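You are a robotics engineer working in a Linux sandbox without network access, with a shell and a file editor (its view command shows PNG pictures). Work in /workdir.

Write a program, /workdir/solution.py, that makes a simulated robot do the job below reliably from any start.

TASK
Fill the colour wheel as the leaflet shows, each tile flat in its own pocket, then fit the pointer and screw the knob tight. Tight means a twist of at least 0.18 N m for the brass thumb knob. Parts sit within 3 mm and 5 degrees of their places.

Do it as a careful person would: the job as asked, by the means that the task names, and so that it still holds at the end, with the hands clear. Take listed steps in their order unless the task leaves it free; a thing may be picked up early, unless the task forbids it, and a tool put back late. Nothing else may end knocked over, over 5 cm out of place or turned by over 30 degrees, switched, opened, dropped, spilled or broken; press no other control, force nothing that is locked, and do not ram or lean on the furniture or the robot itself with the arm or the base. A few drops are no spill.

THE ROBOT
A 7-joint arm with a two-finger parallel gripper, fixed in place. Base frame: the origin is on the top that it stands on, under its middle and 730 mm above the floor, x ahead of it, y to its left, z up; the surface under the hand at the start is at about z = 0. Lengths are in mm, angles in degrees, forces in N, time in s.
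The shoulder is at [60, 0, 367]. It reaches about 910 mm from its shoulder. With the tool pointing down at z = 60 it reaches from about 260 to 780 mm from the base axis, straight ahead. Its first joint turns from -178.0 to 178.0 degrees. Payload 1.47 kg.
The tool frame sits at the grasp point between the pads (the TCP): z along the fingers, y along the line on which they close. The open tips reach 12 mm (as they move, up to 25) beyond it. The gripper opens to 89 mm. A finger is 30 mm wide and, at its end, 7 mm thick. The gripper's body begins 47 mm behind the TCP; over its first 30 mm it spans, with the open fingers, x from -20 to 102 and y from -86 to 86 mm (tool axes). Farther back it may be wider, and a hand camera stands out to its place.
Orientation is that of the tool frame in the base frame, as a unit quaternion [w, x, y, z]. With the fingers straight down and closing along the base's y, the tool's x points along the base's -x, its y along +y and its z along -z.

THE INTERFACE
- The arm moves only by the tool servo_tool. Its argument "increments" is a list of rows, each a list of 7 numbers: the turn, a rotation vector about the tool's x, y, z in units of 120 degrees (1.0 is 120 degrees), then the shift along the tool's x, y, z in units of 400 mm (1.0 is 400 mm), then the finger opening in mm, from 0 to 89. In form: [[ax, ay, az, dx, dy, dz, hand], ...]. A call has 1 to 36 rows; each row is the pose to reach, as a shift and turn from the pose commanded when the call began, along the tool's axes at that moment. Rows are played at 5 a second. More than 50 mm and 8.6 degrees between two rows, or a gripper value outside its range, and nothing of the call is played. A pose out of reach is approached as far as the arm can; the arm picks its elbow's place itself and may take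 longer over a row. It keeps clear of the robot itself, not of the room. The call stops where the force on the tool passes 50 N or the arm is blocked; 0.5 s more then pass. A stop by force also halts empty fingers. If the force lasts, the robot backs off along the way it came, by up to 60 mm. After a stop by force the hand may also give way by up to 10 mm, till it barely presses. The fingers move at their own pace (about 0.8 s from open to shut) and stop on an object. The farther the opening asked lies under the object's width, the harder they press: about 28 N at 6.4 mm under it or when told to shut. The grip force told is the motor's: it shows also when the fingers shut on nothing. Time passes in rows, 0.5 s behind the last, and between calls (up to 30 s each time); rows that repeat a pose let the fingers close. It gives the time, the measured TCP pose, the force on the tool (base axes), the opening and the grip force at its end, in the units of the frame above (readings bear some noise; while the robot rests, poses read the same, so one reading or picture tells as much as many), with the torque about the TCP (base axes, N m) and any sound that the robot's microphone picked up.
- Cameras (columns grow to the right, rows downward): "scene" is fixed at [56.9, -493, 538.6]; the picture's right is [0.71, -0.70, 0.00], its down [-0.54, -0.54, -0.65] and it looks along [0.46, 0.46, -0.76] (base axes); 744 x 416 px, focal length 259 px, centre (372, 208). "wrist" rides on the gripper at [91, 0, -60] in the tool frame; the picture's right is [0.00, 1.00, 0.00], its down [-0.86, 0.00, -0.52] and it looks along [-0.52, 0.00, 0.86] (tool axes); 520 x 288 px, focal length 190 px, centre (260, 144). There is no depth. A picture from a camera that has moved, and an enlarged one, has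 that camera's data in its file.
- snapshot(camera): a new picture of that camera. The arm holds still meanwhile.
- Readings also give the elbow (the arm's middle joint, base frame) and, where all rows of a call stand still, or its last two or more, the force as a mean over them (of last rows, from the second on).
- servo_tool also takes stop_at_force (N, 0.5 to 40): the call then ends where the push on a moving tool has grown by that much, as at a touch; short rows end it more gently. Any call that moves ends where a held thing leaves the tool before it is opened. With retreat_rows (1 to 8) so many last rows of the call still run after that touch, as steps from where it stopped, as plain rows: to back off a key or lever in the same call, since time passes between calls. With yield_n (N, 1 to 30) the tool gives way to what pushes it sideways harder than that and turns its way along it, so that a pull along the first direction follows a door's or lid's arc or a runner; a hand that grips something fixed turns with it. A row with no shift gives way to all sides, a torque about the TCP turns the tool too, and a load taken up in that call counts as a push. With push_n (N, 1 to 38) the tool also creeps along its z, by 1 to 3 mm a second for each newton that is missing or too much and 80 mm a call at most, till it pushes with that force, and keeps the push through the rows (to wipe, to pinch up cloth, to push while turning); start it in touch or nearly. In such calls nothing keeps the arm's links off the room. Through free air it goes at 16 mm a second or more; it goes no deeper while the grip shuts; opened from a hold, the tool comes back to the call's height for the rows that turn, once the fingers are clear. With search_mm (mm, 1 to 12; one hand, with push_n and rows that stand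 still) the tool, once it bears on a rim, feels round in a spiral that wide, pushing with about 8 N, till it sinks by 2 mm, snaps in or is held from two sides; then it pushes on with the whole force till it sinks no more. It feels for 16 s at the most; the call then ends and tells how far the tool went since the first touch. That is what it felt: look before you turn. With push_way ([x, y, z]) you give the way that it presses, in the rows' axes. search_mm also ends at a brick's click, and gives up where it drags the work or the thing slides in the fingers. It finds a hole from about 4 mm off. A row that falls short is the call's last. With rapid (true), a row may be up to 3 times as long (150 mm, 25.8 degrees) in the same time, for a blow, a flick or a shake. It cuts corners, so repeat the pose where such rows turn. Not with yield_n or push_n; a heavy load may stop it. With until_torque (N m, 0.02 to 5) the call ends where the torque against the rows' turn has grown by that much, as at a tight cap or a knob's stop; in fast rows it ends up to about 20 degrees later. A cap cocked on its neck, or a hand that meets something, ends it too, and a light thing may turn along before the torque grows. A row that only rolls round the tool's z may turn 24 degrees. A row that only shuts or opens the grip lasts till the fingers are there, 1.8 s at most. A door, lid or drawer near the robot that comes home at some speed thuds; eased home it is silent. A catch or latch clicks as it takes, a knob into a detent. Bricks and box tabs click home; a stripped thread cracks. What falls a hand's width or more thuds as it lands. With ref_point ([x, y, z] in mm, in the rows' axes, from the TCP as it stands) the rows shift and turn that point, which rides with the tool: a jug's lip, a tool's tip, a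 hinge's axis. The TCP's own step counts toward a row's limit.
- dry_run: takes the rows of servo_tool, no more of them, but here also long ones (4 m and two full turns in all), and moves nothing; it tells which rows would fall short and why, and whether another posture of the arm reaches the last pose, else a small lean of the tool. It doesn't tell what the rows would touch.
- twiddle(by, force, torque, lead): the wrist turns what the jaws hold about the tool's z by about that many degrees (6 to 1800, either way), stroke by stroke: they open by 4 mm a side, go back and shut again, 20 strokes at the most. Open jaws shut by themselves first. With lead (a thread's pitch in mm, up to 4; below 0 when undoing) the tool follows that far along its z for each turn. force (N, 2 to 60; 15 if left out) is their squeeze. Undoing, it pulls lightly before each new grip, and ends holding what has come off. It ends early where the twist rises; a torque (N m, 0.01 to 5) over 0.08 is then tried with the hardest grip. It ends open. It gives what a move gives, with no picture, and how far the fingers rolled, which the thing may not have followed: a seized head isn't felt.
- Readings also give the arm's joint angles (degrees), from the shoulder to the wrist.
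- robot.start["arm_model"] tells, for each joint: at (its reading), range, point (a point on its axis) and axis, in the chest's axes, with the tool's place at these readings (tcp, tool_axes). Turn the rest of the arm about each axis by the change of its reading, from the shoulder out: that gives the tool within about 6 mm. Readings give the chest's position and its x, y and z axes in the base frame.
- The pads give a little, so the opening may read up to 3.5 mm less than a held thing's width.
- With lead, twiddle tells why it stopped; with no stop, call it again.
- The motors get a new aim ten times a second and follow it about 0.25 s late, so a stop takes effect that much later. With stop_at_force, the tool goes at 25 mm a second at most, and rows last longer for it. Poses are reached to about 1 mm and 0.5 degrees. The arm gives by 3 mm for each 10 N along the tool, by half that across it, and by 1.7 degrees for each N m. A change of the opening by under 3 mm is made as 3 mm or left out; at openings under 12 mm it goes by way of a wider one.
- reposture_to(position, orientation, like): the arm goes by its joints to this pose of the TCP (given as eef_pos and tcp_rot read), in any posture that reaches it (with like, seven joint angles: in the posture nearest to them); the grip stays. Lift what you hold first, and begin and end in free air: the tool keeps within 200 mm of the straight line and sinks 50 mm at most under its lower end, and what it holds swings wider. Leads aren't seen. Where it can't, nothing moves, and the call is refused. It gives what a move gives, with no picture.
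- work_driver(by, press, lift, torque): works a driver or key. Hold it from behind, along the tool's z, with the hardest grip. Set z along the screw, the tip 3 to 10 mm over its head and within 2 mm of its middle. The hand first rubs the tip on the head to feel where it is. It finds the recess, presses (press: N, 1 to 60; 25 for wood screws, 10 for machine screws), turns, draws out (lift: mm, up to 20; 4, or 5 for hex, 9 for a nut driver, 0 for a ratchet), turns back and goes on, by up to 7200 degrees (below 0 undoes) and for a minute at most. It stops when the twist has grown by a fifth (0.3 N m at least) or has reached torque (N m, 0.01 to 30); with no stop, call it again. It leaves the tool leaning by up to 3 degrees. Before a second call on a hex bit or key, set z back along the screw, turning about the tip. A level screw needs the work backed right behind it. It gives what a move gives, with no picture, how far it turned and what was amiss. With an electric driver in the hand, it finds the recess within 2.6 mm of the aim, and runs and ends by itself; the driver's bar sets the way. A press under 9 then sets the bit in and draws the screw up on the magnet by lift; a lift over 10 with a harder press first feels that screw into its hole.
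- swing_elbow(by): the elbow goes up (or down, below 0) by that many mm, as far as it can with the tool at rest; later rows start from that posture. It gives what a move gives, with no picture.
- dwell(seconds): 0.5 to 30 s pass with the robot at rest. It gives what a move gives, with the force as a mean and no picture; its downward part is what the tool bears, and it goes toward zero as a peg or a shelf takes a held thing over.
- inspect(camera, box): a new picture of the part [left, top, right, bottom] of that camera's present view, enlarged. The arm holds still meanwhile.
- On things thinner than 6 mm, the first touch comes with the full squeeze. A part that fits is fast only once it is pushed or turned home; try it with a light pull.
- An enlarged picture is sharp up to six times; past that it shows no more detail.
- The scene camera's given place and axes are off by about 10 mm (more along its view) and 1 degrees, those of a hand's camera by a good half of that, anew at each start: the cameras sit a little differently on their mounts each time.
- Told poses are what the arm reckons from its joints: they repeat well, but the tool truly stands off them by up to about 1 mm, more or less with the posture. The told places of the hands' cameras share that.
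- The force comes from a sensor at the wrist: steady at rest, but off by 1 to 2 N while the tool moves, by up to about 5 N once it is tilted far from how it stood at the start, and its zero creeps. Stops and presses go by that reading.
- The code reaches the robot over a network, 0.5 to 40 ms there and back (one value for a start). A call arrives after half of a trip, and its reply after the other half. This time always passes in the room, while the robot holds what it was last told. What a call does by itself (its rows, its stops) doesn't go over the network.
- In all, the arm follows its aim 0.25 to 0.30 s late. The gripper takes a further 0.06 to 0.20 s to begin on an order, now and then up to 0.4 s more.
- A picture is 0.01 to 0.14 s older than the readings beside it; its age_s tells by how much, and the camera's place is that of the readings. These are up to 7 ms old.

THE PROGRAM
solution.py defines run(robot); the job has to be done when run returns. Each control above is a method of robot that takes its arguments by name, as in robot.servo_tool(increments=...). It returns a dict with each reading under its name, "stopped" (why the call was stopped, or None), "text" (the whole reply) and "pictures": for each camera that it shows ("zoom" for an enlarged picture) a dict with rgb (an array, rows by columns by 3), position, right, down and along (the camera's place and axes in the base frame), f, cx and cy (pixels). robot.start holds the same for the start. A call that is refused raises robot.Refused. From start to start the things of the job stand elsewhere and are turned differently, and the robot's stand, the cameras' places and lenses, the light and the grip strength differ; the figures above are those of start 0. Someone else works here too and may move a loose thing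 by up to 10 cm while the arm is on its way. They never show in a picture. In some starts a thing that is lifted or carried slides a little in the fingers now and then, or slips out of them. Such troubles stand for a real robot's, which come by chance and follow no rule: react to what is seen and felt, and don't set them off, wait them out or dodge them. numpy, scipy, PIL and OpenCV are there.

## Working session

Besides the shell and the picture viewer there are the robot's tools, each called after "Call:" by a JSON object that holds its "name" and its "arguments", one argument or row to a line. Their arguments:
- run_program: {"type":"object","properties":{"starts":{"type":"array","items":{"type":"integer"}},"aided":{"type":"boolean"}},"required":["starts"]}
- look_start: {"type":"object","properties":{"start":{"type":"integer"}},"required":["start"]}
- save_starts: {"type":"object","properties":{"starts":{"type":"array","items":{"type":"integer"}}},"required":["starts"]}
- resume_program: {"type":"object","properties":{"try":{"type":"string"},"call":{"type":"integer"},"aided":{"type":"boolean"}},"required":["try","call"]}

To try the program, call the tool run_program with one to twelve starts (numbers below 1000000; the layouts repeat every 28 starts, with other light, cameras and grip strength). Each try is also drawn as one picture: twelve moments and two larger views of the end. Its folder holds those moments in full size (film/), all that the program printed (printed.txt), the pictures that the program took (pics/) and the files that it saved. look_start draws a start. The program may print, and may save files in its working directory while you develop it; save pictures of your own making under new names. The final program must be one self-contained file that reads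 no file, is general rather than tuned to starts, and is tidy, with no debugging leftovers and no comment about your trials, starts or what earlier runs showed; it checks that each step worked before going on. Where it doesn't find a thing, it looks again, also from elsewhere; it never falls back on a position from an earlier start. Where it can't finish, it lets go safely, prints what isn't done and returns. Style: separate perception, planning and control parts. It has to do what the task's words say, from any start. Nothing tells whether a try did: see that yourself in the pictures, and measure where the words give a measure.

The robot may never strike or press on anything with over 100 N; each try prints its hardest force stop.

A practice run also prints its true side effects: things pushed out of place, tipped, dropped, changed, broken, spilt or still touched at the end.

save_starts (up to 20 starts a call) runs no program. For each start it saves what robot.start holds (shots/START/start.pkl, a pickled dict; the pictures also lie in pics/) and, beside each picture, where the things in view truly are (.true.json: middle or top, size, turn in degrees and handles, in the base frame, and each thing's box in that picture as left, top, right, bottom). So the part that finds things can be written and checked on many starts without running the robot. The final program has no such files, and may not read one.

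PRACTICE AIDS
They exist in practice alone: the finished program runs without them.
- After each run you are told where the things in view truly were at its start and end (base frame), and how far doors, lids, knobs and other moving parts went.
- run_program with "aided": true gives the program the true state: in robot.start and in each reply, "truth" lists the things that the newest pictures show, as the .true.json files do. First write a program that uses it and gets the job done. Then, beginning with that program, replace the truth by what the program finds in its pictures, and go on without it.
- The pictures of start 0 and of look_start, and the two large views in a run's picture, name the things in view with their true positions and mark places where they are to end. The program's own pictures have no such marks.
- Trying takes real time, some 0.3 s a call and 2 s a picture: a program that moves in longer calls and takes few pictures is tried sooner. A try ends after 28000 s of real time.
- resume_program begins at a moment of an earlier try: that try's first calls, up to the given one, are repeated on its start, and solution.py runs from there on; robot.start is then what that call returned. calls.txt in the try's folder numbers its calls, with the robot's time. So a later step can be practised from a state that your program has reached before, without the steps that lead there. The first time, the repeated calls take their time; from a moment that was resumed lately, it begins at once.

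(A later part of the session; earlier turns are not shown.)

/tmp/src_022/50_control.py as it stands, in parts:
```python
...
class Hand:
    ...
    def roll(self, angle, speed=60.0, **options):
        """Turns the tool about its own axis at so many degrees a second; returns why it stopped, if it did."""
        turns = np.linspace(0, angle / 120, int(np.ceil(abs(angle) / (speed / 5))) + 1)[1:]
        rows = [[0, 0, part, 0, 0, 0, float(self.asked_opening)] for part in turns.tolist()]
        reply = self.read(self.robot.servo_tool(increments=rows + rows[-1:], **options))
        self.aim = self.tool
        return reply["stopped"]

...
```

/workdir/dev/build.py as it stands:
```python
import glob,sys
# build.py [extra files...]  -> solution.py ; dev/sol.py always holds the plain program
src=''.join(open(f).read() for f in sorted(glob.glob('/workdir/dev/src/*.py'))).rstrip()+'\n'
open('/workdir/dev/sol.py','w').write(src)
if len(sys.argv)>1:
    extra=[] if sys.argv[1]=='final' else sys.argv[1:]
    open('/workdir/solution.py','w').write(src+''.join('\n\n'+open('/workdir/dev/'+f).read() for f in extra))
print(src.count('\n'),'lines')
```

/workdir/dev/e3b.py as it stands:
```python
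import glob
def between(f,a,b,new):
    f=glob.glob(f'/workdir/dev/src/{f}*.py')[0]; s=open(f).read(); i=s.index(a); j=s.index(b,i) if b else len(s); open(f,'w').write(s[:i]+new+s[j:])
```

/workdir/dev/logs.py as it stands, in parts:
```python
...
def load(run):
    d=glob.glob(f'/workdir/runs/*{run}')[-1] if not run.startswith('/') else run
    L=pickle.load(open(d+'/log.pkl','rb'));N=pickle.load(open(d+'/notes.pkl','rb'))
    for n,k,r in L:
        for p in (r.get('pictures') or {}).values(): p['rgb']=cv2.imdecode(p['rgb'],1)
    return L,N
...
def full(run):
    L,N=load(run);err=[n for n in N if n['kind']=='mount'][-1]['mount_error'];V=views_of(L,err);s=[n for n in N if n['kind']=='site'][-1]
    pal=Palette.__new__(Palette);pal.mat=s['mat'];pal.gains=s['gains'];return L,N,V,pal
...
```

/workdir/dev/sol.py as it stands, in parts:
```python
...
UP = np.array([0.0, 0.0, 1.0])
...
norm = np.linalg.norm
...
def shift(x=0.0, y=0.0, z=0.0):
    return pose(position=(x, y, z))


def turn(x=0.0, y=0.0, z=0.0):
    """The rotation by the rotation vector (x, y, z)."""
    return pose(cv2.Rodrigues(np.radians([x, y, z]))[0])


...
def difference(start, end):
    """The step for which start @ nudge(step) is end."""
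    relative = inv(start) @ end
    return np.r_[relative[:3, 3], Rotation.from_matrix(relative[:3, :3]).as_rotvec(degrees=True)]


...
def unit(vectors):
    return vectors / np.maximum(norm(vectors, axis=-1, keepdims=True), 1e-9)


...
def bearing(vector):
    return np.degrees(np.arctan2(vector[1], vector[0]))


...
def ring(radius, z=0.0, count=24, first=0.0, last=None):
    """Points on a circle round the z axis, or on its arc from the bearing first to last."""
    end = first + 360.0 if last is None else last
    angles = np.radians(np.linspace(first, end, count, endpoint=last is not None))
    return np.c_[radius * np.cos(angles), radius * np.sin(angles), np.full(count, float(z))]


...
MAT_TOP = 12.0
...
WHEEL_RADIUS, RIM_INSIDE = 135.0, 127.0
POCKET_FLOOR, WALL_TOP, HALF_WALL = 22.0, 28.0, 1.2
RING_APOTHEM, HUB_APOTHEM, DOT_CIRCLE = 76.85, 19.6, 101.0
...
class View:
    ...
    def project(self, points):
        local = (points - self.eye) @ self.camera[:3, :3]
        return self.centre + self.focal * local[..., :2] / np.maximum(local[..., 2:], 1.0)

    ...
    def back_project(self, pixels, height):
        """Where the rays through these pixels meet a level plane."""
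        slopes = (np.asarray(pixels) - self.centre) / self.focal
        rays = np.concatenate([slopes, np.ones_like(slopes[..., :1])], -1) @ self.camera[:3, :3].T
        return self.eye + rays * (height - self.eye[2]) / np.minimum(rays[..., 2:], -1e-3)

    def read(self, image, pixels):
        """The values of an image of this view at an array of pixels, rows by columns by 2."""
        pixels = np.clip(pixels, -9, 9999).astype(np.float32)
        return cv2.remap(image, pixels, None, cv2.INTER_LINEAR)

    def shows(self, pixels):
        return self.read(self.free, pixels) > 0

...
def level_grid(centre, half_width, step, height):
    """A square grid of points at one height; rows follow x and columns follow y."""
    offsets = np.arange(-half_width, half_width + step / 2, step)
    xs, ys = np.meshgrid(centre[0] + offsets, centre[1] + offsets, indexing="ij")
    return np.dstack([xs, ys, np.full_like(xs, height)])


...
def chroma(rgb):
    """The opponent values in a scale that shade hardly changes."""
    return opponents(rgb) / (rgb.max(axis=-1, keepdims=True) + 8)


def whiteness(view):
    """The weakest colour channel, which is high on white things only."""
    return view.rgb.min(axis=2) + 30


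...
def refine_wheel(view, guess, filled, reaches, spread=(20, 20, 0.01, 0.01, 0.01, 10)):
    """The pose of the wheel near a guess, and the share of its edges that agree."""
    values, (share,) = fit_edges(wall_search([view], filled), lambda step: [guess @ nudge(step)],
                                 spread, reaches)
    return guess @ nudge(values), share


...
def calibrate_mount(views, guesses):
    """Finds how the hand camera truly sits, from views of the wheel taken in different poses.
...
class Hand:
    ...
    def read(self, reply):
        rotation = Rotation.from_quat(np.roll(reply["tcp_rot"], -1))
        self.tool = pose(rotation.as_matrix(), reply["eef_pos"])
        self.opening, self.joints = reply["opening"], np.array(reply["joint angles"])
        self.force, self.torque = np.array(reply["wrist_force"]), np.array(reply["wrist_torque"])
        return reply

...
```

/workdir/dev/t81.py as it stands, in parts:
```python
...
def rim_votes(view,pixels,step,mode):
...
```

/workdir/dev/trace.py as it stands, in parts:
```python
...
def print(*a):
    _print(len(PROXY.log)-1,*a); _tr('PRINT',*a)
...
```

View /workdir/dev/a.png

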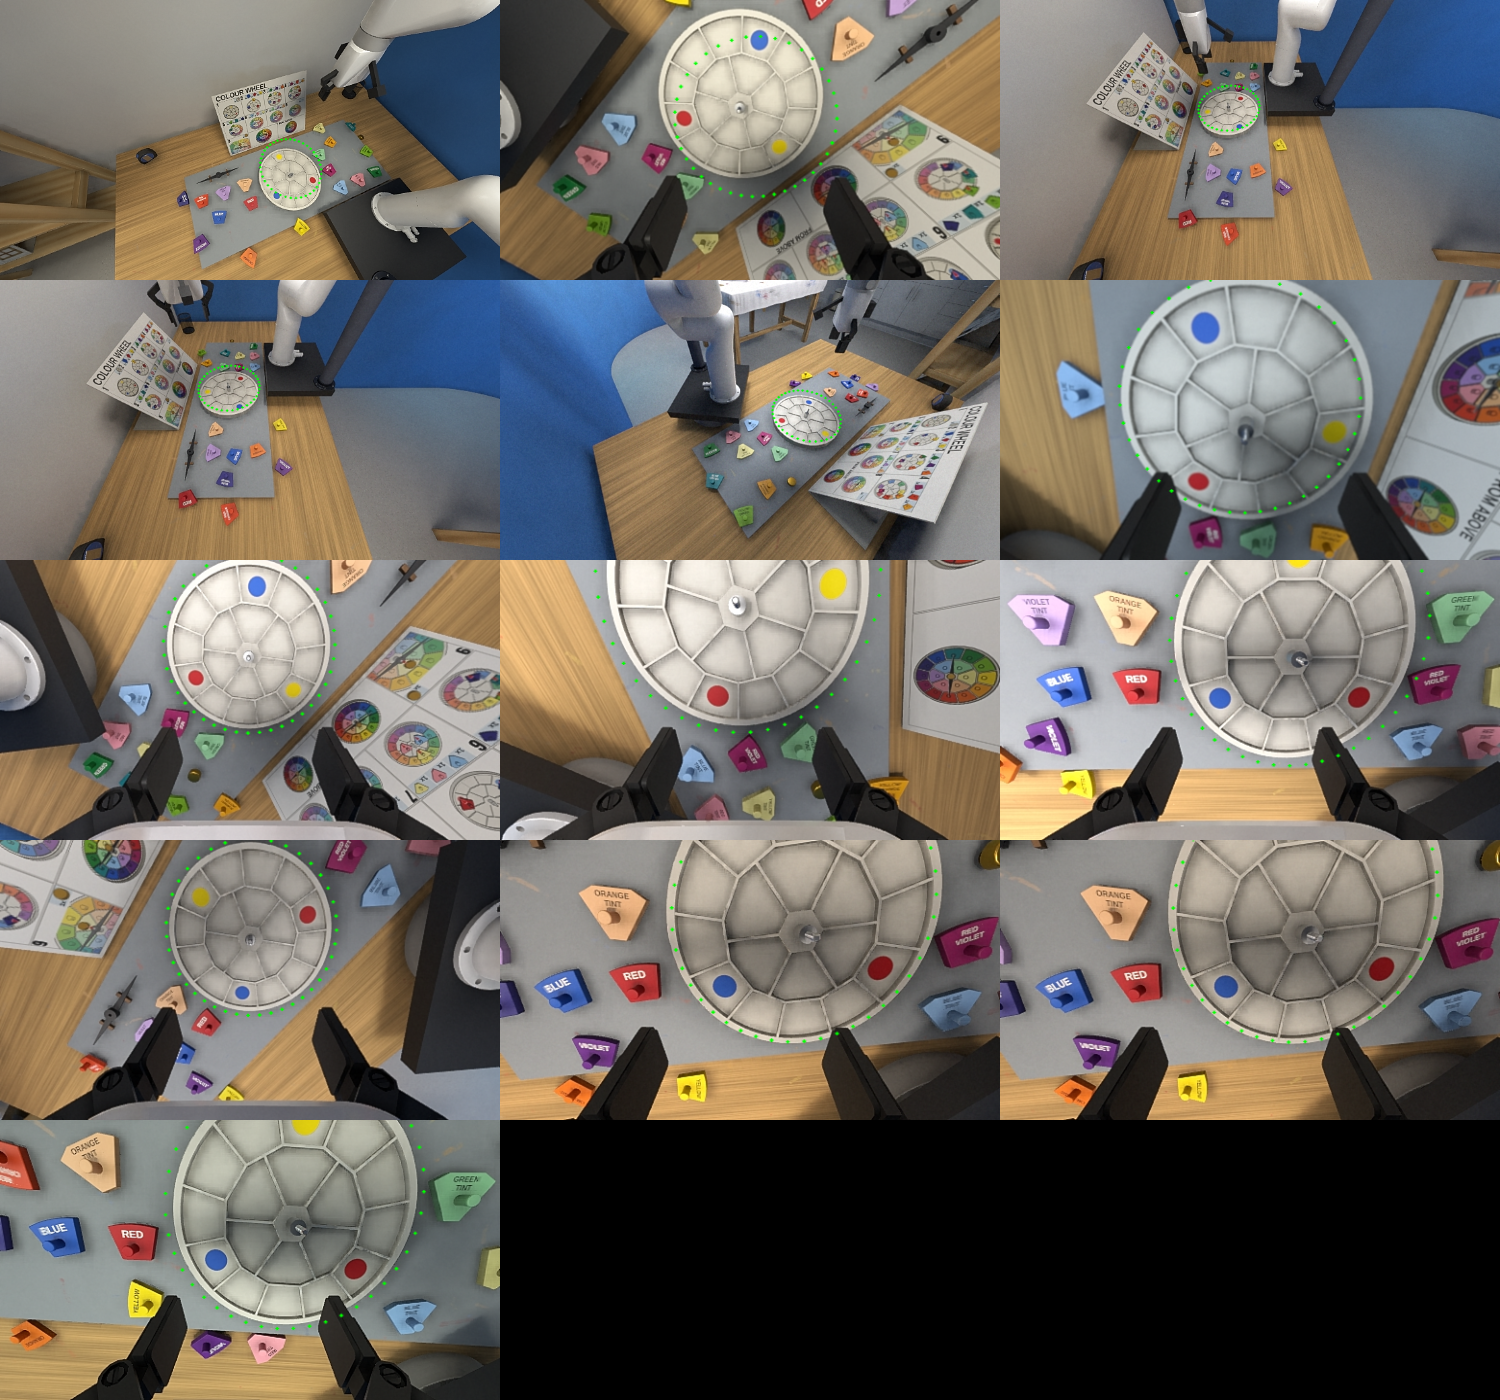

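```bash
cd /workdir/dev; cp -r src src_bak31; cat > e90.py <<'E'
from e3b import between
between('32','def find_wheel(view, filled=()):','def calibrate_mount(', '''def rim_votes(view, grid, step):
    """For each point of a level grid: how clearly a white rim runs round it."""
    pixels = view.project(grid)
    shown = cv2.erode(view.shows(pixels).astype(np.uint8), np.ones((5, 5)))
    level = cv2.GaussianBlur(view.read(np.log(whiteness(view)), pixels), (0, 0), 0.8)
    offsets = level_grid((0, 0), 150, step, 0)[..., :2]
    outside, inside = (np.exp(-((norm(offsets, axis=2) - radius) / 5) ** 2)
                       for radius in (WHEEL_RADIUS + 1, RIM_INSIDE - 1))
    rim = (0.5 * inside - outside)[..., None] * unit(offsets) / outside.sum()
    return sum(cv2.filter2D(np.tanh(slope / 0.03) * shown, -1, rim[..., axis])
               for axis, slope in enumerate(np.gradient(level)))


def dot_votes(view, grid, step):
    """For each point of a level grid: how clearly yellow, red and blue lie round it, and yellow's bearing."""
    pixels = view.project(grid - 3 * UP)
    colours = chroma(view.read(view.rgb, pixels)) * view.shows(pixels)[..., None]
    wanted = unit(chroma(np.array([[230, 200, 40], [200, 45, 45], [40, 100, 210]], np.float32)))
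    dots = [cv2.GaussianBlur(np.clip(3 * colours @ colour - 2 * norm(colours, axis=2), 0, 0.4), (0, 0), 1.5)
            for colour in wanted]
    offsets = np.round(ring(DOT_CIRCLE / step, 0, 120)[:, :2]).astype(int)
    scores = np.array([sum(np.roll(dot, -offsets[spin - 40 * index], (0, 1)) for index, dot in enumerate(dots))
                       for spin in range(120)])
    return scores.max(axis=0), 3.0 * scores.argmax(axis=0)


def find_wheel(view, filled=()):
    """Seeks the wheel anywhere in a view, also somewhat nearer and farther than the camera's pose has it."""
    step, candidates = 3.0, []
    for height in MAT_TOP + np.array([-18.0, 0.0, 18.0]):
        grid = level_grid(view.back_project(view.centre, height), 750, step, height + WALL_TOP)
        dots, spins = dot_votes(view, grid, step)
        votes = (rim_votes(view, grid, step) + 0.5 * dots).astype(np.float32)
        for peak in zip(*np.nonzero((votes == cv2.dilate(votes, np.ones((15, 15)))) & (dots > 0.4))):
            candidates.append((votes[peak], shift(*grid[peak][:2], height) @ turn(z=spins[peak])))
    for _, guess in sorted(candidates, key=lambda candidate: -candidate[0])[:12]:
        wheel, share = refine_wheel(view, guess, filled, (10, 7, 5, 3), (20, 20, 8, 1, 1, 10))
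        if share > 0.5:
            return wheel
    return None


''')
E
PYTHONPATH=. python e90.py; python build.py; cat > t83.py <<'E'
from logs import *
import sol,time
S=pickle.load(open('wv.pkl','rb'))[int(sys.argv[1])::2]
rw=sol.refine_wheel;log=[]
def f(*a):
    r=rw(*a);log.append(r[1]);return r
sol.refine_wheel=f
R=[]
for run,i,v,w,filled,kind in S:
    v.rgb=v.rgb.astype('f4');log.clear();t=time.time()
    g=sol.find_wheel(v,filled);v.rgb=None
    d=difference(w,g) if g is not None else np.full(6,999.)
    R.append((kind,len(log),log[-1] if log else 0,max(log[:-1],default=0),norm(d[:2]),abs(d[5]),time.time()-t))
    if g is None or len(log)>1 or log[-1]<0.65 or abs(d[5])>4 or norm(d[:2])>30: print(run,i,kind,np.array(log),d)
for k in ('scene','cal','rel'):
    r=np.array([x[1:] for x in R if x[0]==k]);print(k,len(r),'min',r.min(0),'med',np.median(r,0),'max',r.max(0))
E
(python t83.py 0 > o0.txt &  python t83.py 1 > o1.txt; wait); cat o0.txt o1.txt
```

```text
2096 lines
s/024_start1 1 scene [0.63] [ 0.24 -5.39 -0.81 -0.03  0.13 -0.81]
s/024_start3 5 cal [0.97] [-43.07   5.47  -8.04   0.78  -0.45   0.27]
/027_start61 1 scene [0.63] [ -1.07 -14.01 -12.36   0.26  -0.    -0.33]
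/027_start63 1 scene [0.61] [-18.9   -5.73  10.91  -0.02   1.02   1.88]
/030_start72 1 scene [0.64] [-9.44 12.54 13.93  0.95 -0.    0.72]
/030_start73 469 rel [0.64] [-0.01  0.08 -0.13 -0.16 -0.08 -3.09]
/030_start78 526 rel [0.61] [ 0.11  0.04  0.03  0.11  0.2  -2.67]
/030_start79 13 cal [0.6] [ -2.84  -4.8  -11.52   1.11  -0.52  -0.44]
/030_start93 11 cal [0.61] [-2.06 -9.32 -6.7   0.96 -0.01  0.11]
031_start101 18 cal [0.64] [ -0.51   7.69 -12.76  -0.69  -0.66  -0.04]
031_start101 23 cal [0.62] [ -2.03  -3.35 -11.74   1.44   0.    -0.01]
031_start106 596 rel [0.54] [ 0.02  0.13  0.2  -0.48 -0.25 -3.35]
scene 13 min [1.   0.61 0.   1.33 0.13 1.12] med [ 1.    0.68  0.   11.14  0.39  1.7 ] max [ 1.    0.76  0.   25.46  1.88  2.14]
cal 131 min [1.   0.6  0.   0.35 0.   0.94] med [1.   0.96 0.   4.65 0.27 1.44] max [ 1.    1.    0.   43.42  1.11  1.94]
rel 43 min [1.   0.54 0.   0.01 0.   0.98] med [1.   0.86 0.   0.11 0.04 1.43] max [1.   0.95 0.   0.45 3.35 1.93]
s/024_start3 1 scene [0.72] [-39.39  21.83  -6.76   0.84   0.43   0.91]
/025_start10 1 scene [0.64] [16.8  -0.56 16.1   0.26 -1.43  0.82]
s/025_start2 12 cal [0.61] [-1.47 -4.8  -7.1   1.12 -0.06  0.15]
s/025_start5 13 cal [0.62] [  0.66  -4.76 -10.38   0.52  -0.3   -0.53]
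/027_start65 12 cal [0.61] [ -0.71 -10.65 -11.36   0.54  -0.07   0.2 ]
/027_start67 8 cal [0.19 1.  ] [-10.57   2.43  -4.06   0.17  -0.25   0.13]
/027_start69 13 cal [0.61] [ 2.08 -1.31 -4.68  1.26 -0.33  0.57]
/030_start70 458 rel [0.56] [-0.   -0.16  0.14  0.25 -0.34  4.4 ]
/030_start74 7 cal [0.59] [ -2.66  -1.92 -10.88  -1.21   0.11  -0.03]
/030_start74 11 cal [0.63] [ 7.51 -5.66 -9.18  0.9  -0.36 -0.02]
/030_start78 522 rel [0.55] [-0.06 -0.09  0.25  0.3  -0.18 -4.89]
031_start101 12 cal [0.6] [  0.9   -2.68 -11.94   0.91  -0.77  -0.06]
031_start101 34 cal [0.59] [  0.67  -3.04 -11.91   0.97  -0.77  -0.05]
031_start104 1 scene [0.62] [ 4.57 11.89 -0.53  0.05 -0.75 -0.55]
031_start107 14 cal [0.61] [ -2.51  -9.12 -11.66   0.66  -0.37   0.46]
/031_start99 1 scene [0.64] [  6.12  -3.26 -16.68  -1.22  -0.6    0.39]
scene 34 min [1.   0.62 0.   4.01 0.04 0.99] med [ 1.    0.7   0.   13.61  0.42  1.51] max [ 1.    0.83  0.   45.03  1.31  1.96]
cal 109 min [1.   0.59 0.   0.57 0.   0.9 ] med [1.   0.98 0.   4.49 0.25 1.51] max [ 2.    1.    0.19 10.85  1.09  2.08]
rel 43 min [1.   0.55 0.   0.   0.   0.94] med [1.   0.87 0.   0.11 0.07 1.48] max [1.   0.97 0.   0.31 4.89 1.96]
```

```bash
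cd /workdir/dev; cat > e91.py <<'E'
from e3b import between
between('32','    for _, guess in sorted(candidates','def calibrate_mount(', '''    best, best_share = None, 0.45
    for _, guess in sorted(candidates, key=lambda candidate: -candidate[0])[:10]:
        wheel, share = refine_wheel(view, guess, filled, (14, 12, 10, 7, 5, 3), (20, 20, 8, 1, 1, 10))
        if share > best_share:
            best, best_share = wheel, share
        if share > 0.85:
            break
    return best


''')
E
PYTHONPATH=. python e91.py; python build.py; sed -i 's/log\[-1\] if log else 0,max(log\[:-1\],default=0)/max(log),max([x for x in log if x<0.45],default=0)/; s/ or len(log)>1 or log\[-1\]<0.65/ or max(log)<(0.6 if kind=="scene" else 0.75)/' t83.py
(python t83.py 0 > o0.txt &  python t83.py 1 > o1.txt; wait); cat o0.txt o1.txt
```

```text
2099 lines
s/024_start3 5 cal [0.97] [-43.07   5.47  -8.04   0.78  -0.45   0.27]
/027_start63 489 rel [0.74 0.74 0.74 0.18 0.16 0.16 0.14 0.15 0.12 0.11] [-0.46  0.04  0.56 -0.24 -1.3   0.6 ]
031_start103 612 rel [0.75 0.75 0.75 0.18 0.16 0.19 0.23 0.16 0.18 0.16] [-0.15  0.19  0.45 -0.43 -0.72 -0.24]
scene 13 min [10.    0.6   0.15  0.5   0.13  1.8 ] med [10.    0.69  0.3  11.14  0.58  2.48] max [10.    0.75  0.42 26.47  1.89  2.87]
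cal 131 min [1.   0.83 0.   0.35 0.   0.95] med [1.   0.97 0.   4.53 0.27 1.46] max [10.    1.    0.12 43.42  1.11  2.04]
rel 43 min [1.   0.74 0.   0.01 0.   1.12] med [1.   0.87 0.   0.1  0.02 1.67] max [10.    0.95  0.28  0.46  0.6   2.83]
s/024_start3 1 scene [0.72 0.72 0.37 0.18 0.15 0.72 0.16 0.09 0.14 0.15] [-39.66  22.72  -4.64   1.15   0.47   0.99]
/030_start71 610 rel [0.72 0.72 0.72 0.2  0.23 0.17 0.17 0.18 0.22 0.17] [-0.16  0.05  0.53 -0.02 -0.54 -0.32]
scene 34 min [10.    0.63  0.14  3.36  0.05  1.74] med [10.    0.7   0.26 14.2   0.44  2.41] max [10.    0.84  0.45 45.7   1.28  3.1 ]
cal 109 min [1.   0.87 0.   0.57 0.   0.99] med [1.   0.98 0.   4.49 0.25 1.56] max [ 2.    1.    0.2  10.85  1.09  2.05]
rel 43 min [1.   0.72 0.   0.   0.   1.03] med [1.   0.87 0.   0.1  0.05 1.6 ] max [10.    0.97  0.32  0.32  0.47  2.8 ]
```

```bash
cd /workdir/dev; cat src/34_parts.py src/36_close.py; cat t73.py; grep -n "orange" ../runs/031_start111/trace.txt | head -30
```

```text
# ======================================================================================
# Perception: the loose parts
# ======================================================================================

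COMPASS = ring(1.0, count=32)[:, :2]


class Palette:
    """Tells colours apart in the light at hand, by taking the mat for grey."""

    def __init__(self, views, mat):
        self.mat = mat
        spots = level_grid((0, 0), 420, 12, 0).reshape(-1, 3)
        spots = apply(mat, spots[np.abs(spots[:, 1]) < MAT_SIZE[1] / 2 - 15])[None]
        seen = np.vstack([view.read(view.rgb, view.project(spots))[view.shows(view.project(spots))]
                          for view in views]) + 1
        darker = seen[seen.min(axis=1) < np.percentile(seen.min(axis=1), 55)]
        self.gains = 1 / np.median(darker / darker.mean(axis=1, keepdims=True), axis=0)

    def colours(self, view, blur=0.8):
        return chroma(cv2.GaussianBlur(view.rgb, (0, 0), blur) * self.gains)

    def wood(self, view, colours):
        """The colour that the table has in this view."""
        usual = np.array([0.11, 0.29], np.float32)
        pixels = np.dstack(np.meshgrid(*(np.arange(0, size, 4) for size in colours.shape[1::-1])))
        beyond = (np.abs(apply(inv(self.mat), view.back_project(pixels, 0))[..., :2])
                  - np.array(MAT_SIZE) / 2).max(axis=2)
        picked = colours[::4, ::4][(beyond > 10) & (beyond < 200)]
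        picked = picked[norm(picked - usual, axis=1) < 0.09]
        return np.median(picked, axis=0) if len(picked) > 200 else None


def off_paint(name, colours):
    """How far colours lie off a tile's hue, and how strong they are beside its paint."""
    paint = chroma(np.array(TILE_COLOURS[name], np.float32))
    return colours @ unit(paint[::-1] * (-1, 1)), colours @ paint / (paint @ paint)


def colour_misfit(name, colour):
    """How unlike a tile's paint a colour is; gloss may make it paler, but keeps its hue."""
    sideways, strength = off_paint(name, colour)
    return float(np.hypot(sideways / 0.02, np.log(max(strength, 0.01)) / 0.25))


def brassiness(colours, wood):
    """Positive where the colour is a deeper or greener yellow than the table's."""
    deeper = (colours - (0.0, 0.17) if wood is None else colours - wood) @ unit(np.array([-0.35, 1.0]))
    return np.minimum(deeper - 0.055, colours[..., 1] - 0.8 * np.abs(colours[..., 0]))


def darkness(view):
    return -np.log(view.rgb.max(axis=2) + 12)


def mask_of(name, view, colours, wood, leeway):
    """Where a view has the look of this part, and the areas in square mm that it may cover."""
    if name == "pointer":
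        dark = cv2.morphologyEx(cv2.GaussianBlur(darkness(view), (0, 0), 0.7), cv2.MORPH_TOPHAT,
                                np.ones_like(view.disc(36)))
        return ((dark > 0.3) & (colours @ (0.6, 0.8) < 0.13)).astype(np.uint8), (1200, 7000)
    if name == "knob":
        mask = cv2.morphologyEx((brassiness(colours, wood) > 0).astype(np.uint8), cv2.MORPH_CLOSE, view.disc(3))
        cv2.drawContours(mask, cv2.findContours(mask, cv2.RETR_EXTERNAL, cv2.CHAIN_APPROX_NONE)[0], -1, 1, -1)
        return cv2.morphologyEx(mask, cv2.MORPH_OPEN, view.disc(5)), (350, 1600)
    sideways, strength = off_paint(name, colours)
    mask = (np.abs(sideways) < leeway * (0.04 if is_tint(name) else 0.06)) & (strength > 0.5) & (strength < 2)
    if wood is not None:
        mask &= norm(colours - wood, axis=2) > 0.04
    mask = cv2.morphologyEx(mask.astype(np.uint8), cv2.MORPH_CLOSE, np.ones((3, 3)))
    return cv2.morphologyEx(mask, cv2.MORPH_OPEN, view.disc(3, least=5)), (600, 7000)


@dataclass
class Blob:
    """A patch of a view that may be a part."""
    view: View
    outline: np.ndarray
    colour: np.ndarray
    place: np.ndarray

    def extents(self):
        """How far the patch reaches in each direction, and where nothing hides its end."""
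        reach = self.outline @ COMPASS.T
        ends = self.outline[reach.argmax(axis=0)]
        return reach.max(axis=0), self.view.shows(ends[:, None] + 2.5 * COMPASS[::4]).all(axis=1)


def find_blobs(names, view, palette, wheel):
    """Yields the name and the patch for all that looks like one of these parts and shows well.

    What a glossy tile mirrors shifts its hue, so each is also sought with more leeway.
    """
    colours = palette.colours(view)
    wood = palette.wood(view, colours)
    leeways = [(name, 1.0) for name in names] + [(name, 2.0) for name in names if name in TILE_COLOURS]
    for name, leeway in leeways:
        mask, (least, most) = mask_of(name, view, colours, wood, leeway)
        for contour in cv2.findContours(mask & view.free, cv2.RETR_EXTERNAL, cv2.CHAIN_APPROX_NONE)[0]:
            hull = cv2.convexHull(contour)[:, 0].astype(float)
            ground = view.back_project(hull, MAT_TOP + WALL_TOP + 4)
            if norm(ground.mean(axis=0)[:2] - wheel[:2, 3]) > RIM_INSIDE:
                ground = view.back_project(hull, MAT_TOP + 6)
            if least < cv2.contourArea(ground[:, :2].astype(np.float32)) < most:
                inside = cv2.drawContours(np.zeros_like(mask), [contour], 0, 1, -1) & mask
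                blob = Blob(view, hull, np.median(colours[inside > 0], axis=0),
                            (ground.min(axis=0) + ground.max(axis=0)) / 2)
                if blob.extents()[1].mean() > 0.6:
                    yield name, blob


def lying_turns(tilts, spins):
    """Orientations with each of the tilts in all directions, and each of the spins."""
    axes = [axis for tilt in tilts for axis in ring(tilt, count=12 if tilt % 180 else 1)]
    return np.array([turn(*axis) @ turn(z=spin) for axis in axes for spin in spins])


# The ways that parts may lie, each with how far its tilt may stray from level.
UPRIGHT_TILE = lying_turns((0, 20), range(0, 360, 10)), 15
TOPPLED_TILE = lying_turns((55, 90, 125, 147, 180), range(0, 360, 15)), 120
LYING = {"pointer": (lying_turns((0,), range(0, 180, 6)), 3), "knob": (lying_turns((0, 20, 40, 60, 90, 180), (0,)), 90)}


def fit_outline(name, blobs, count, toppled=False):
    """Poses at which a part fills the outlines of its patches, each with its misfit in mm."""
    turns, tilt_spread = LYING.get(name, TOPPLED_TILE if toppled else UPRIGHT_TILE)
    corners = np.vstack(convex_pieces(name))
    middle = (corners.min(axis=0) + corners.max(axis=0)) / 2
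    anchor = np.mean([blob.place for blob in blobs], axis=0)
    extents = [blob.extents() for blob in blobs]

    def misses(points):
        return [((blob.view.project(points) @ COMPASS[clear].T).max(axis=-2) - reach[clear])
                * blob.view.pixel_size(blob.place) for blob, (reach, clear) in zip(blobs, extents)]

    def cost(errors, axis):
        return np.log1p(errors ** 2).mean(axis=-1) + 0.03 * (angle_between(axis, UP) / tilt_spread) ** 2

    def refine(orientation):
        def placed(values):
            return shift(*anchor) @ nudge(values) @ orientation @ shift(*-middle)

        def residuals(values):
            return np.concatenate(misses(apply(placed(values), corners)))

        values = solve(residuals, np.zeros(6), (30, 30, 6 * len(blobs) ** 2, tilt_spread, tilt_spread, 20), 1.5)
        return placed(values), float(np.sqrt(np.expm1(cost(residuals(values), placed(values)[:3, 2]))))

    rough = misses((corners - middle) @ turns[:, :3, :3].transpose(0, 2, 1) + anchor)
    centred = [errors - errors @ COMPASS[clear] @ np.linalg.pinv(COMPASS[clear])
               for errors, (_, clear) in zip(rough, extents)]
    likeliest = np.argsort(cost(np.hstack(centred), turns[:, :3, 2]))[:count]
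    return sorted((refine(turns[index]) for index in likeliest), key=lambda result: result[1])


@dataclass
class Sighting:
    """A part as one view shows it; the lower the doubt, the better shape and colour match."""
    name: str
    blob: Blob
    pose: np.ndarray
    doubt: float


def blade_contrast(view, placed):
    """How much darker the pointer's middle line is than what lies on either side; a shadow's is not."""
    lines = view.project(apply(placed, [[(x, y, 3) for x in range(-60, 61, 10)] for y in (0, -24, 24)]))
    levels = [np.median(row[shown]) for row, shown in zip(view.read(darkness(view), lines), view.shows(lines))
              if shown.any()]
    return levels[0] - max(levels[1:]) if len(levels) == 3 else 0.0


def best_outline(name, blob, dropped):
    """The pose and the misfit that suit a patch best; a tile that was dropped may have toppled."""
    fits = fit_outline(name, [blob], 3)
    if dropped and name in TILE_COLOURS:
        fits += fit_outline(name, [blob], 4, toppled=True)
    return min(fits, key=lambda fit: fit[1])


def sight_parts(names, view, palette, wheel, accepts, dropped):
    """The sightings of these parts in a view, among the patches that the given function accepts."""
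    sightings = []
    for name, blob in find_blobs(names, view, palette, wheel):
        colour_doubt = colour_misfit(name, blob.colour) if name in TILE_COLOURS else 0.0
        if colour_doubt < 4.5 and accepts(name, blob):
            placed, misfit = best_outline(name, blob, name in dropped)
            allowed = (1.5 if name == "pointer" else 0.6) + 0.25 * view.pixel_size(blob.place)
            hidden = 1 - blob.extents()[1].mean()
            doubt = 0.6 * colour_doubt + misfit / allowed + 3 * hidden
            if (misfit < 2.5 * allowed and -15 < placed[2, 3] < 95
                    and (name != "pointer" or blade_contrast(view, placed) > 0.28)):
                sightings.append(Sighting(name, blob, placed, doubt))
    return sightings


def best_blob_near(name, view, palette, wheel, place, dropped):
    """Of the patches about this place, the one that has most nearly the part's shape, or None."""
    near = [blob for _, blob in find_blobs([name], view, palette, wheel) if norm(blob.place - place) < 40]
    return min(near, key=lambda blob: best_outline(name, blob, dropped)[1], default=None)


def assign_parts(names, sightings):
    """Shares the sighted things out among the parts, one each; gives each part's best sighting."""
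    things = []
    for sighting in sorted(sightings, key=lambda sighting: sighting.doubt):
        if sighting.name in names:
            same = [thing for thing in things if norm(thing[0].blob.place - sighting.blob.place) < 24]
            if same:
                same[0].append(sighting)
            else:
                things.append([sighting])
    unseen = 5.0
    doubts = [[min((s.doubt for s in thing if s.name == name), default=unseen) for thing in things]
              for name in names]
    doubts = np.minimum(np.reshape(doubts, (len(names), len(things))), unseen)
    return {names[row]: next(s for s in things[column] if s.name == names[row])
            for row, column in zip(*linear_sum_assignment(doubts)) if doubts[row, column] < unseen}


def least_agreement(name):
    """The share of its outline at which a part counts as seen; the pointer's shadow blurs much of it."""
    return 0.45 if name == "pointer" else 0.6


def silhouette(pieces, view, placed):
    """Samples on the outline that convex pieces show in a view, in their own frame."""
    samples = []
    for corners in pieces:
        pixels = view.project(apply(placed, corners)).astype(np.float32)
        hull = cv2.convexHull(pixels, clockwise=True, returnPoints=False)[:, 0]
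        points, directions = sample_outline(corners[hull], 1.5)
        others = view.cover([other for other in pieces if other is not corners], placed)
        hidden = view.read(cv2.dilate(others, np.ones((5, 5))), view.project(apply(placed, points))[None])[0]
        samples.append((points[hidden == 0], directions[hidden == 0]))
    return tuple(np.vstack(part) for part in zip(*samples))


def likeness(name, view, palette, placed):
    """An image that is higher on this part than on what lies around it."""
    if name == "pointer":
        return 0.6 * darkness(view)
    colours = palette.colours(view, blur=0.5)
    wood = palette.wood(view, colours)
    if name == "knob":
        return 4 * brassiness(colours, wood)
    inside = colours[view.cover(convex_pieces(name), placed) & view.free > 0]
    if len(inside) < 50:
        raise Setback(f"the {name} is out of sight")
    usual, paint = chroma(np.array(TILE_COLOURS[name], np.float32)), np.median(inside, axis=0)
    if colour_misfit(name, paint) > 5:
        paint = usual
    shades = np.linspace(paint, usual, 4)
    unlike = (np.min([norm(colours - shade, axis=2) for shade in shades], axis=0) / min(norm(paint), 0.35)) ** 2
    if wood is not None and norm(wood - paint) < 0.15:
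        unlike += 0.5 * np.maximum(1 - norm(colours - wood, axis=2) / max(norm(wood - paint), 0.03), 0)
    return -np.minimum(unlike, 1.2)


def fit_part(name, views, palette, place, spread, reaches, pieces=None):
    """Fits the parameters of place, which gives a part's pose, to its outline in close views.

    Views from different postures disagree by about a millimetre, so each may shift the part a little.
    """
    count = len(spread)
    slack = [1.0 if len(views) > 1 else 0.01] * 3 * len(views)
    start = place(np.zeros(count))
    images = [likeness(name, view, palette, start) for view in views]
    paints = [view.rgb if name == "pointer" else opponents(view.rgb * palette.gains) for view in views]
    pieces = pieces or convex_pieces(name)

    def search(poses, reach):
        return [find_edges(view, image, silhouette(pieces, view, at), at, reach, 0.08).centred(paint)
                for view, image, paint, at in zip(views, images, paints, poses)]

    def place_in_views(values):
        common = place(values[:count])
        return [shift(*offset) @ common for offset in values[count:].reshape(-1, 3)]

    values, shares = fit_edges(search, place_in_views, [*spread, *slack], reaches)
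    return place(values[:count]), np.mean(shares)


def refine_lying(name, views, palette, guess, spread=(5, 5, 5, 10, 10, 10)):
    """The pose of a part near a guess, and the share of its outline that agrees."""
    middle = shift(z=handle_of(name).height / 2)
    return fit_part(name, views, palette, lambda step: guess @ middle @ nudge(step) @ inv(middle),
                    spread, (5, 3, 2, 1.2))


def shows_wrong_face(name, view, placed):
    """Whether a view shows the other face of a part than it would at this pose.

    A tile has fine print on its front only, and the knob its dark bore underneath only.
    """
    facing = angle_between(placed[:3, 2], view.eye - placed[:3, 3])
    if name == "pointer" or (90 if name == "knob" else 60) < facing < 120:
        return False
    if name == "knob":
        levels = np.log(cv2.GaussianBlur(view.rgb[..., 1], (0, 0), 1.0) + 5)
        pits = cv2.morphologyEx(levels, cv2.MORPH_BLACKHAT, view.disc(9)) > 1.25
        inside = cv2.erode(view.cover(convex_pieces(name), placed), view.disc(5)) & view.free
        return pits[inside > 0].any() == (facing < 90)
    face = plate_outline(name, 3.0) + (0, 0, TILE_THICKNESS * (facing < 90))
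    grey = view.rgb.mean(axis=2).astype(np.uint8)
    plain = cv2.medianBlur(grey, len(view.disc(8))).astype(float)
    marks = (np.abs(grey - plain) > 6 + 0.15 * plain)[view.cover([face], placed) & view.free > 0]
    return (marks.sum() > 0.012 * len(marks)) != (facing < 90)


def distinct(name, poses):
    """The poses that are turned differently from all before them."""
    axes = [placed[:3, 2:3] if name == "knob" else placed[:3, :3] for placed in poses]
    return [placed for index, placed in enumerate(poses)
            if all(np.abs(axes[index] - other).max() > 0.2 for other in axes[:index])]


def measure_part(name, blobs, palette):
    """The pose that best explains a part's patches in views from several sides, and its agreement."""
    views = [blob.view for blob in blobs]

    def best_from(guesses):
        fits = [refine_lying(name, views, palette, guess) for guess in distinct(name, guesses)[:6]]
        fits = [(placed, share - 0.4 * np.mean([shows_wrong_face(name, view, placed) for view in views]))
                for placed, share in fits]
        return max(fits, key=lambda fit: fit[1] - min(tilt_of(fit[0]), 90) / 1000)

    part, share = best_from([guess for guess, _ in fit_outline(name, blobs, 50 if name == "knob" else 8)])
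    if name == "pointer" or (share >= 0.8 and tilt_of(part) <= 25):
        return part, share
    if name == "knob":
        on_its_head = shift(*apply(part, (0, 0, KNOB_HEIGHT / 2))) @ turn(x=180) @ shift(z=-KNOB_HEIGHT / 2)
        return best_from([on_its_head, part])
    flipped = part @ shift(z=TILE_THICKNESS) @ turn(x=180)
    return best_from([part, flipped] + [guess for guess, _ in fit_outline(name, blobs, 24, toppled=True)])


def settled(name, placed):
    """A measured pose, made level if it nearly is, and a tile set on the mat or the table that it nearly touches."""
    if tilt_of(placed) > (3 if name in TILE_COLOURS else 7):
        return placed
    tops = [top for top in (0.0, MAT_TOP) if name in TILE_COLOURS and abs(placed[2, 3] - top) < 2.5]
    return laid_flat(placed, tops[0] if tops else placed[2, 3])


def refine_seated(name, view, palette, seat):
    """The pose of a part near its seat; of a tile, only what stands above the walls is matched."""
    pieces, reaches = convex_pieces(name), (4, 2, 1.2)
    if name in TILE_COLOURS:
        pieces[0][:, 2], reaches = np.maximum(pieces[0][:, 2], WALL_TOP - POCKET_FLOOR - 0.5), (1.5, 1.5, 1.2)
    return fit_part(name, [view], palette, lambda step: seat @ nudge(step), (2, 2, 0.5, 1, 1, 4), reaches, pieces)


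def shows_seated(name, view, palette, seat):
    """Whether a view shows a part at its seat. A tile that hangs on a wall shows only from above."""
    part, share = refine_seated(name, view, palette, seat)
    distance, angle = apart(seat, part)
    if name in TILE_COLOURS:
        return share > 0.75 and distance < 1.6 and angle < 3.5
    return share > least_agreement(name) and distance < 2.4 and (name == "knob" or angle < 3.5)


def refine_held(name, view, palette, held, looseness=1.0):
    """The pose in the tool frame of a part that may have slid or swung between the pads."""
    pinch = shift(*apply(held, (0, 0, handle_of(name).height)))

    def place(step):
        return view.tool @ pinch @ shift(*step[:3]) @ turn(y=step[3]) @ inv(pinch) @ held @ turn(z=step[4])

    spread = (1.0 * looseness, 0.3, 0.15 * looseness ** 2, 0.5 * looseness ** 2, 3 * looseness)
    placed, share = fit_part(name, [view], palette, place, spread, (3 * looseness, 2 * looseness, 2, 1.2))
    return inv(view.tool) @ placed, share


from logs import *
L,N,V,pal=full(sys.argv[1]);ims=[]
for c in map(int,sys.argv[2].split(',')):
    m=[n for n in N if n['kind'] in('measure','pre') and n['call']>=c][0];v=V[c];name=m['name'];P=m['pose']
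    lk=likeness(name,v,pal,P);e=find_edges(v,lk,silhouette(convex_pieces(name),v,P),P,1.2,.08).centred(opponents(v.rgb*pal.gains))
    im=bgr(v);ims.append(im.copy());g=cv2.cvtColor(np.clip((lk+1.21)*210,0,255).astype('u1'),cv2.COLOR_GRAY2BGR)
    dots(g,v,sil(name,v,P),(0,0,255));dots(g,v,apply(P,e.points[np.abs(e.errors(P))<.6]),(0,255,0));ims.append(g)
    col=pal.colours(v);print(c,name,'paint',np.median(col[v.cover(convex_pieces(name),P)&v.free>0],0),'wood',pal.wood(v,col),'nominal',chroma(np.array(TILE_COLOURS[name],'f')))
    r=v.rgb*pal.gains;c2=chroma(cv2.GaussianBlur(r,(0,0),1));ims.append(np.clip(np.dstack([c2[...,1]*600,(c2[...,0]*1000),c2[...,0]*1000]),0,255).astype('u1'))
mont(ims,3)
2:22 t40 survey {'blue': 0.7, 'red': 0.6, 'yellow': 1.8, 'green': 1.3, 'violet': 1.2, 'orange': 2.5, 'red violet': 0.6, 'red orange': 0.8, 'yellow orange': 1.2, 'yellow green': 1.3, 'blue green': 1.8, 'blue violet': 0.5, 'blue tint': 0.9, 'red tint': 0.8, 'yellow tint': 0.9, 'green tint': 1.3, 'violet tint': 1.0, 'orange tint': 2.3, 'pointer': 0.2, 'knob': 0.4}
76:154 t284 measure orange 2 [859.82 279.41   8.69] yaw -104.61 tilt 50.43 0.39
77:156 t291 measure orange 3 [857.28 281.17   8.31] yaw -134.90 tilt 18.98 0.37
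78:158 t296 measure orange 4 [857.04 280.66   8.51] yaw -128.67 tilt 20.42 0.37
79:158 t296 PRINT setback: the outline of the orange is unclear
80:164 t314 measure orange 2 [854.91 277.28   8.38] yaw -147.08 tilt 34.49 0.50
81:166 t320 measure orange 3 [857.48 281.17   8.91] yaw -135.92 tilt 18.91 0.38
82:168 t327 measure orange 4 [857.65 280.83   8.78] yaw -136.52 tilt 19.54 0.35
83:168 t327 PRINT setback: the outline of the orange is unclear
84:174 t341 measure orange 2 [856.58 280.76   8.26] yaw -127.78 tilt 20.16 0.42
85:176 t346 measure orange 3 [854.33 278.76  10.03] yaw -115.27 tilt 22.73 0.54
86:178 t355 measure orange 4 [854.31 278.57  10.16] yaw -115.31 tilt 22.95 0.49
87:178 t355 PRINT setback: the outline of the orange is unclear
88:184 t368 measure orange 2 [854.56 279.97  17.35] yaw -113.94 tilt 36.17 0.49
89:186 t375 measure orange 3 [857.62 280.64   7.57] yaw -126.55 tilt 19.86 0.36
90:188 t381 measure orange 4 [854.04 279.21  10.5 ] yaw -115.59 tilt 23.24 0.45
91:188 t381 PRINT setback: the outline of the orange is unclear
92:194 t395 measure orange 2 [857.85 281.78   8.99] yaw -136.32 tilt 15.25 0.36
93:196 t400 measure orange 3 [858.54 282.15   9.18] yaw -136.53 tilt 13.17 0.38
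94:198 t410 measure orange 4 [857.55 280.87   8.62] yaw -137.29 tilt 20.05 0.35
95:198 t410 PRINT setback: the outline of the orange is unclear
96:204 t424 measure orange 2 [856.53 280.53   8.11] yaw -127.20 tilt 20.72 0.42
97:206 t433 measure orange 3 [857.34 281.22   7.67] yaw -136.92 tilt 19.00 0.39
98:208 t440 measure orange 4 [857.48 281.18   7.75] yaw -136.64 tilt 18.87 0.40
99:208 t440 PRINT setback: the outline of the orange is unclear
100:214 t454 measure orange 2 [855.23 278.5    8.39] yaw -116.69 tilt 33.33 0.50
101:216 t460 measure orange 3 [857.05 281.68   7.59] yaw -127.22 tilt 19.38 0.41
102:218 t469 measure orange 4 [857.03 281.28   7.76] yaw -128.77 tilt 19.56 0.38
103:218 t469 PRINT setback: the outline of the orange is unclear
104:224 t485 measure orange 2 [856.02 277.19   6.99] yaw -148.35 tilt 35.77 0.52
```

```bash
cd /workdir/dev; python t73.py 031_start111 152,154,156,158
```

```text
152 orange paint [0.16 0.25] wood [0.15 0.31] nominal [0.31 0.42]
154 orange paint [0.16 0.26] wood [0.15 0.31] nominal [0.31 0.42]
156 orange paint [0.16 0.26] wood [0.15 0.31] nominal [0.31 0.42]
158 orange paint [0.16 0.25] wood [0.15 0.31] nominal [0.31 0.42]
```

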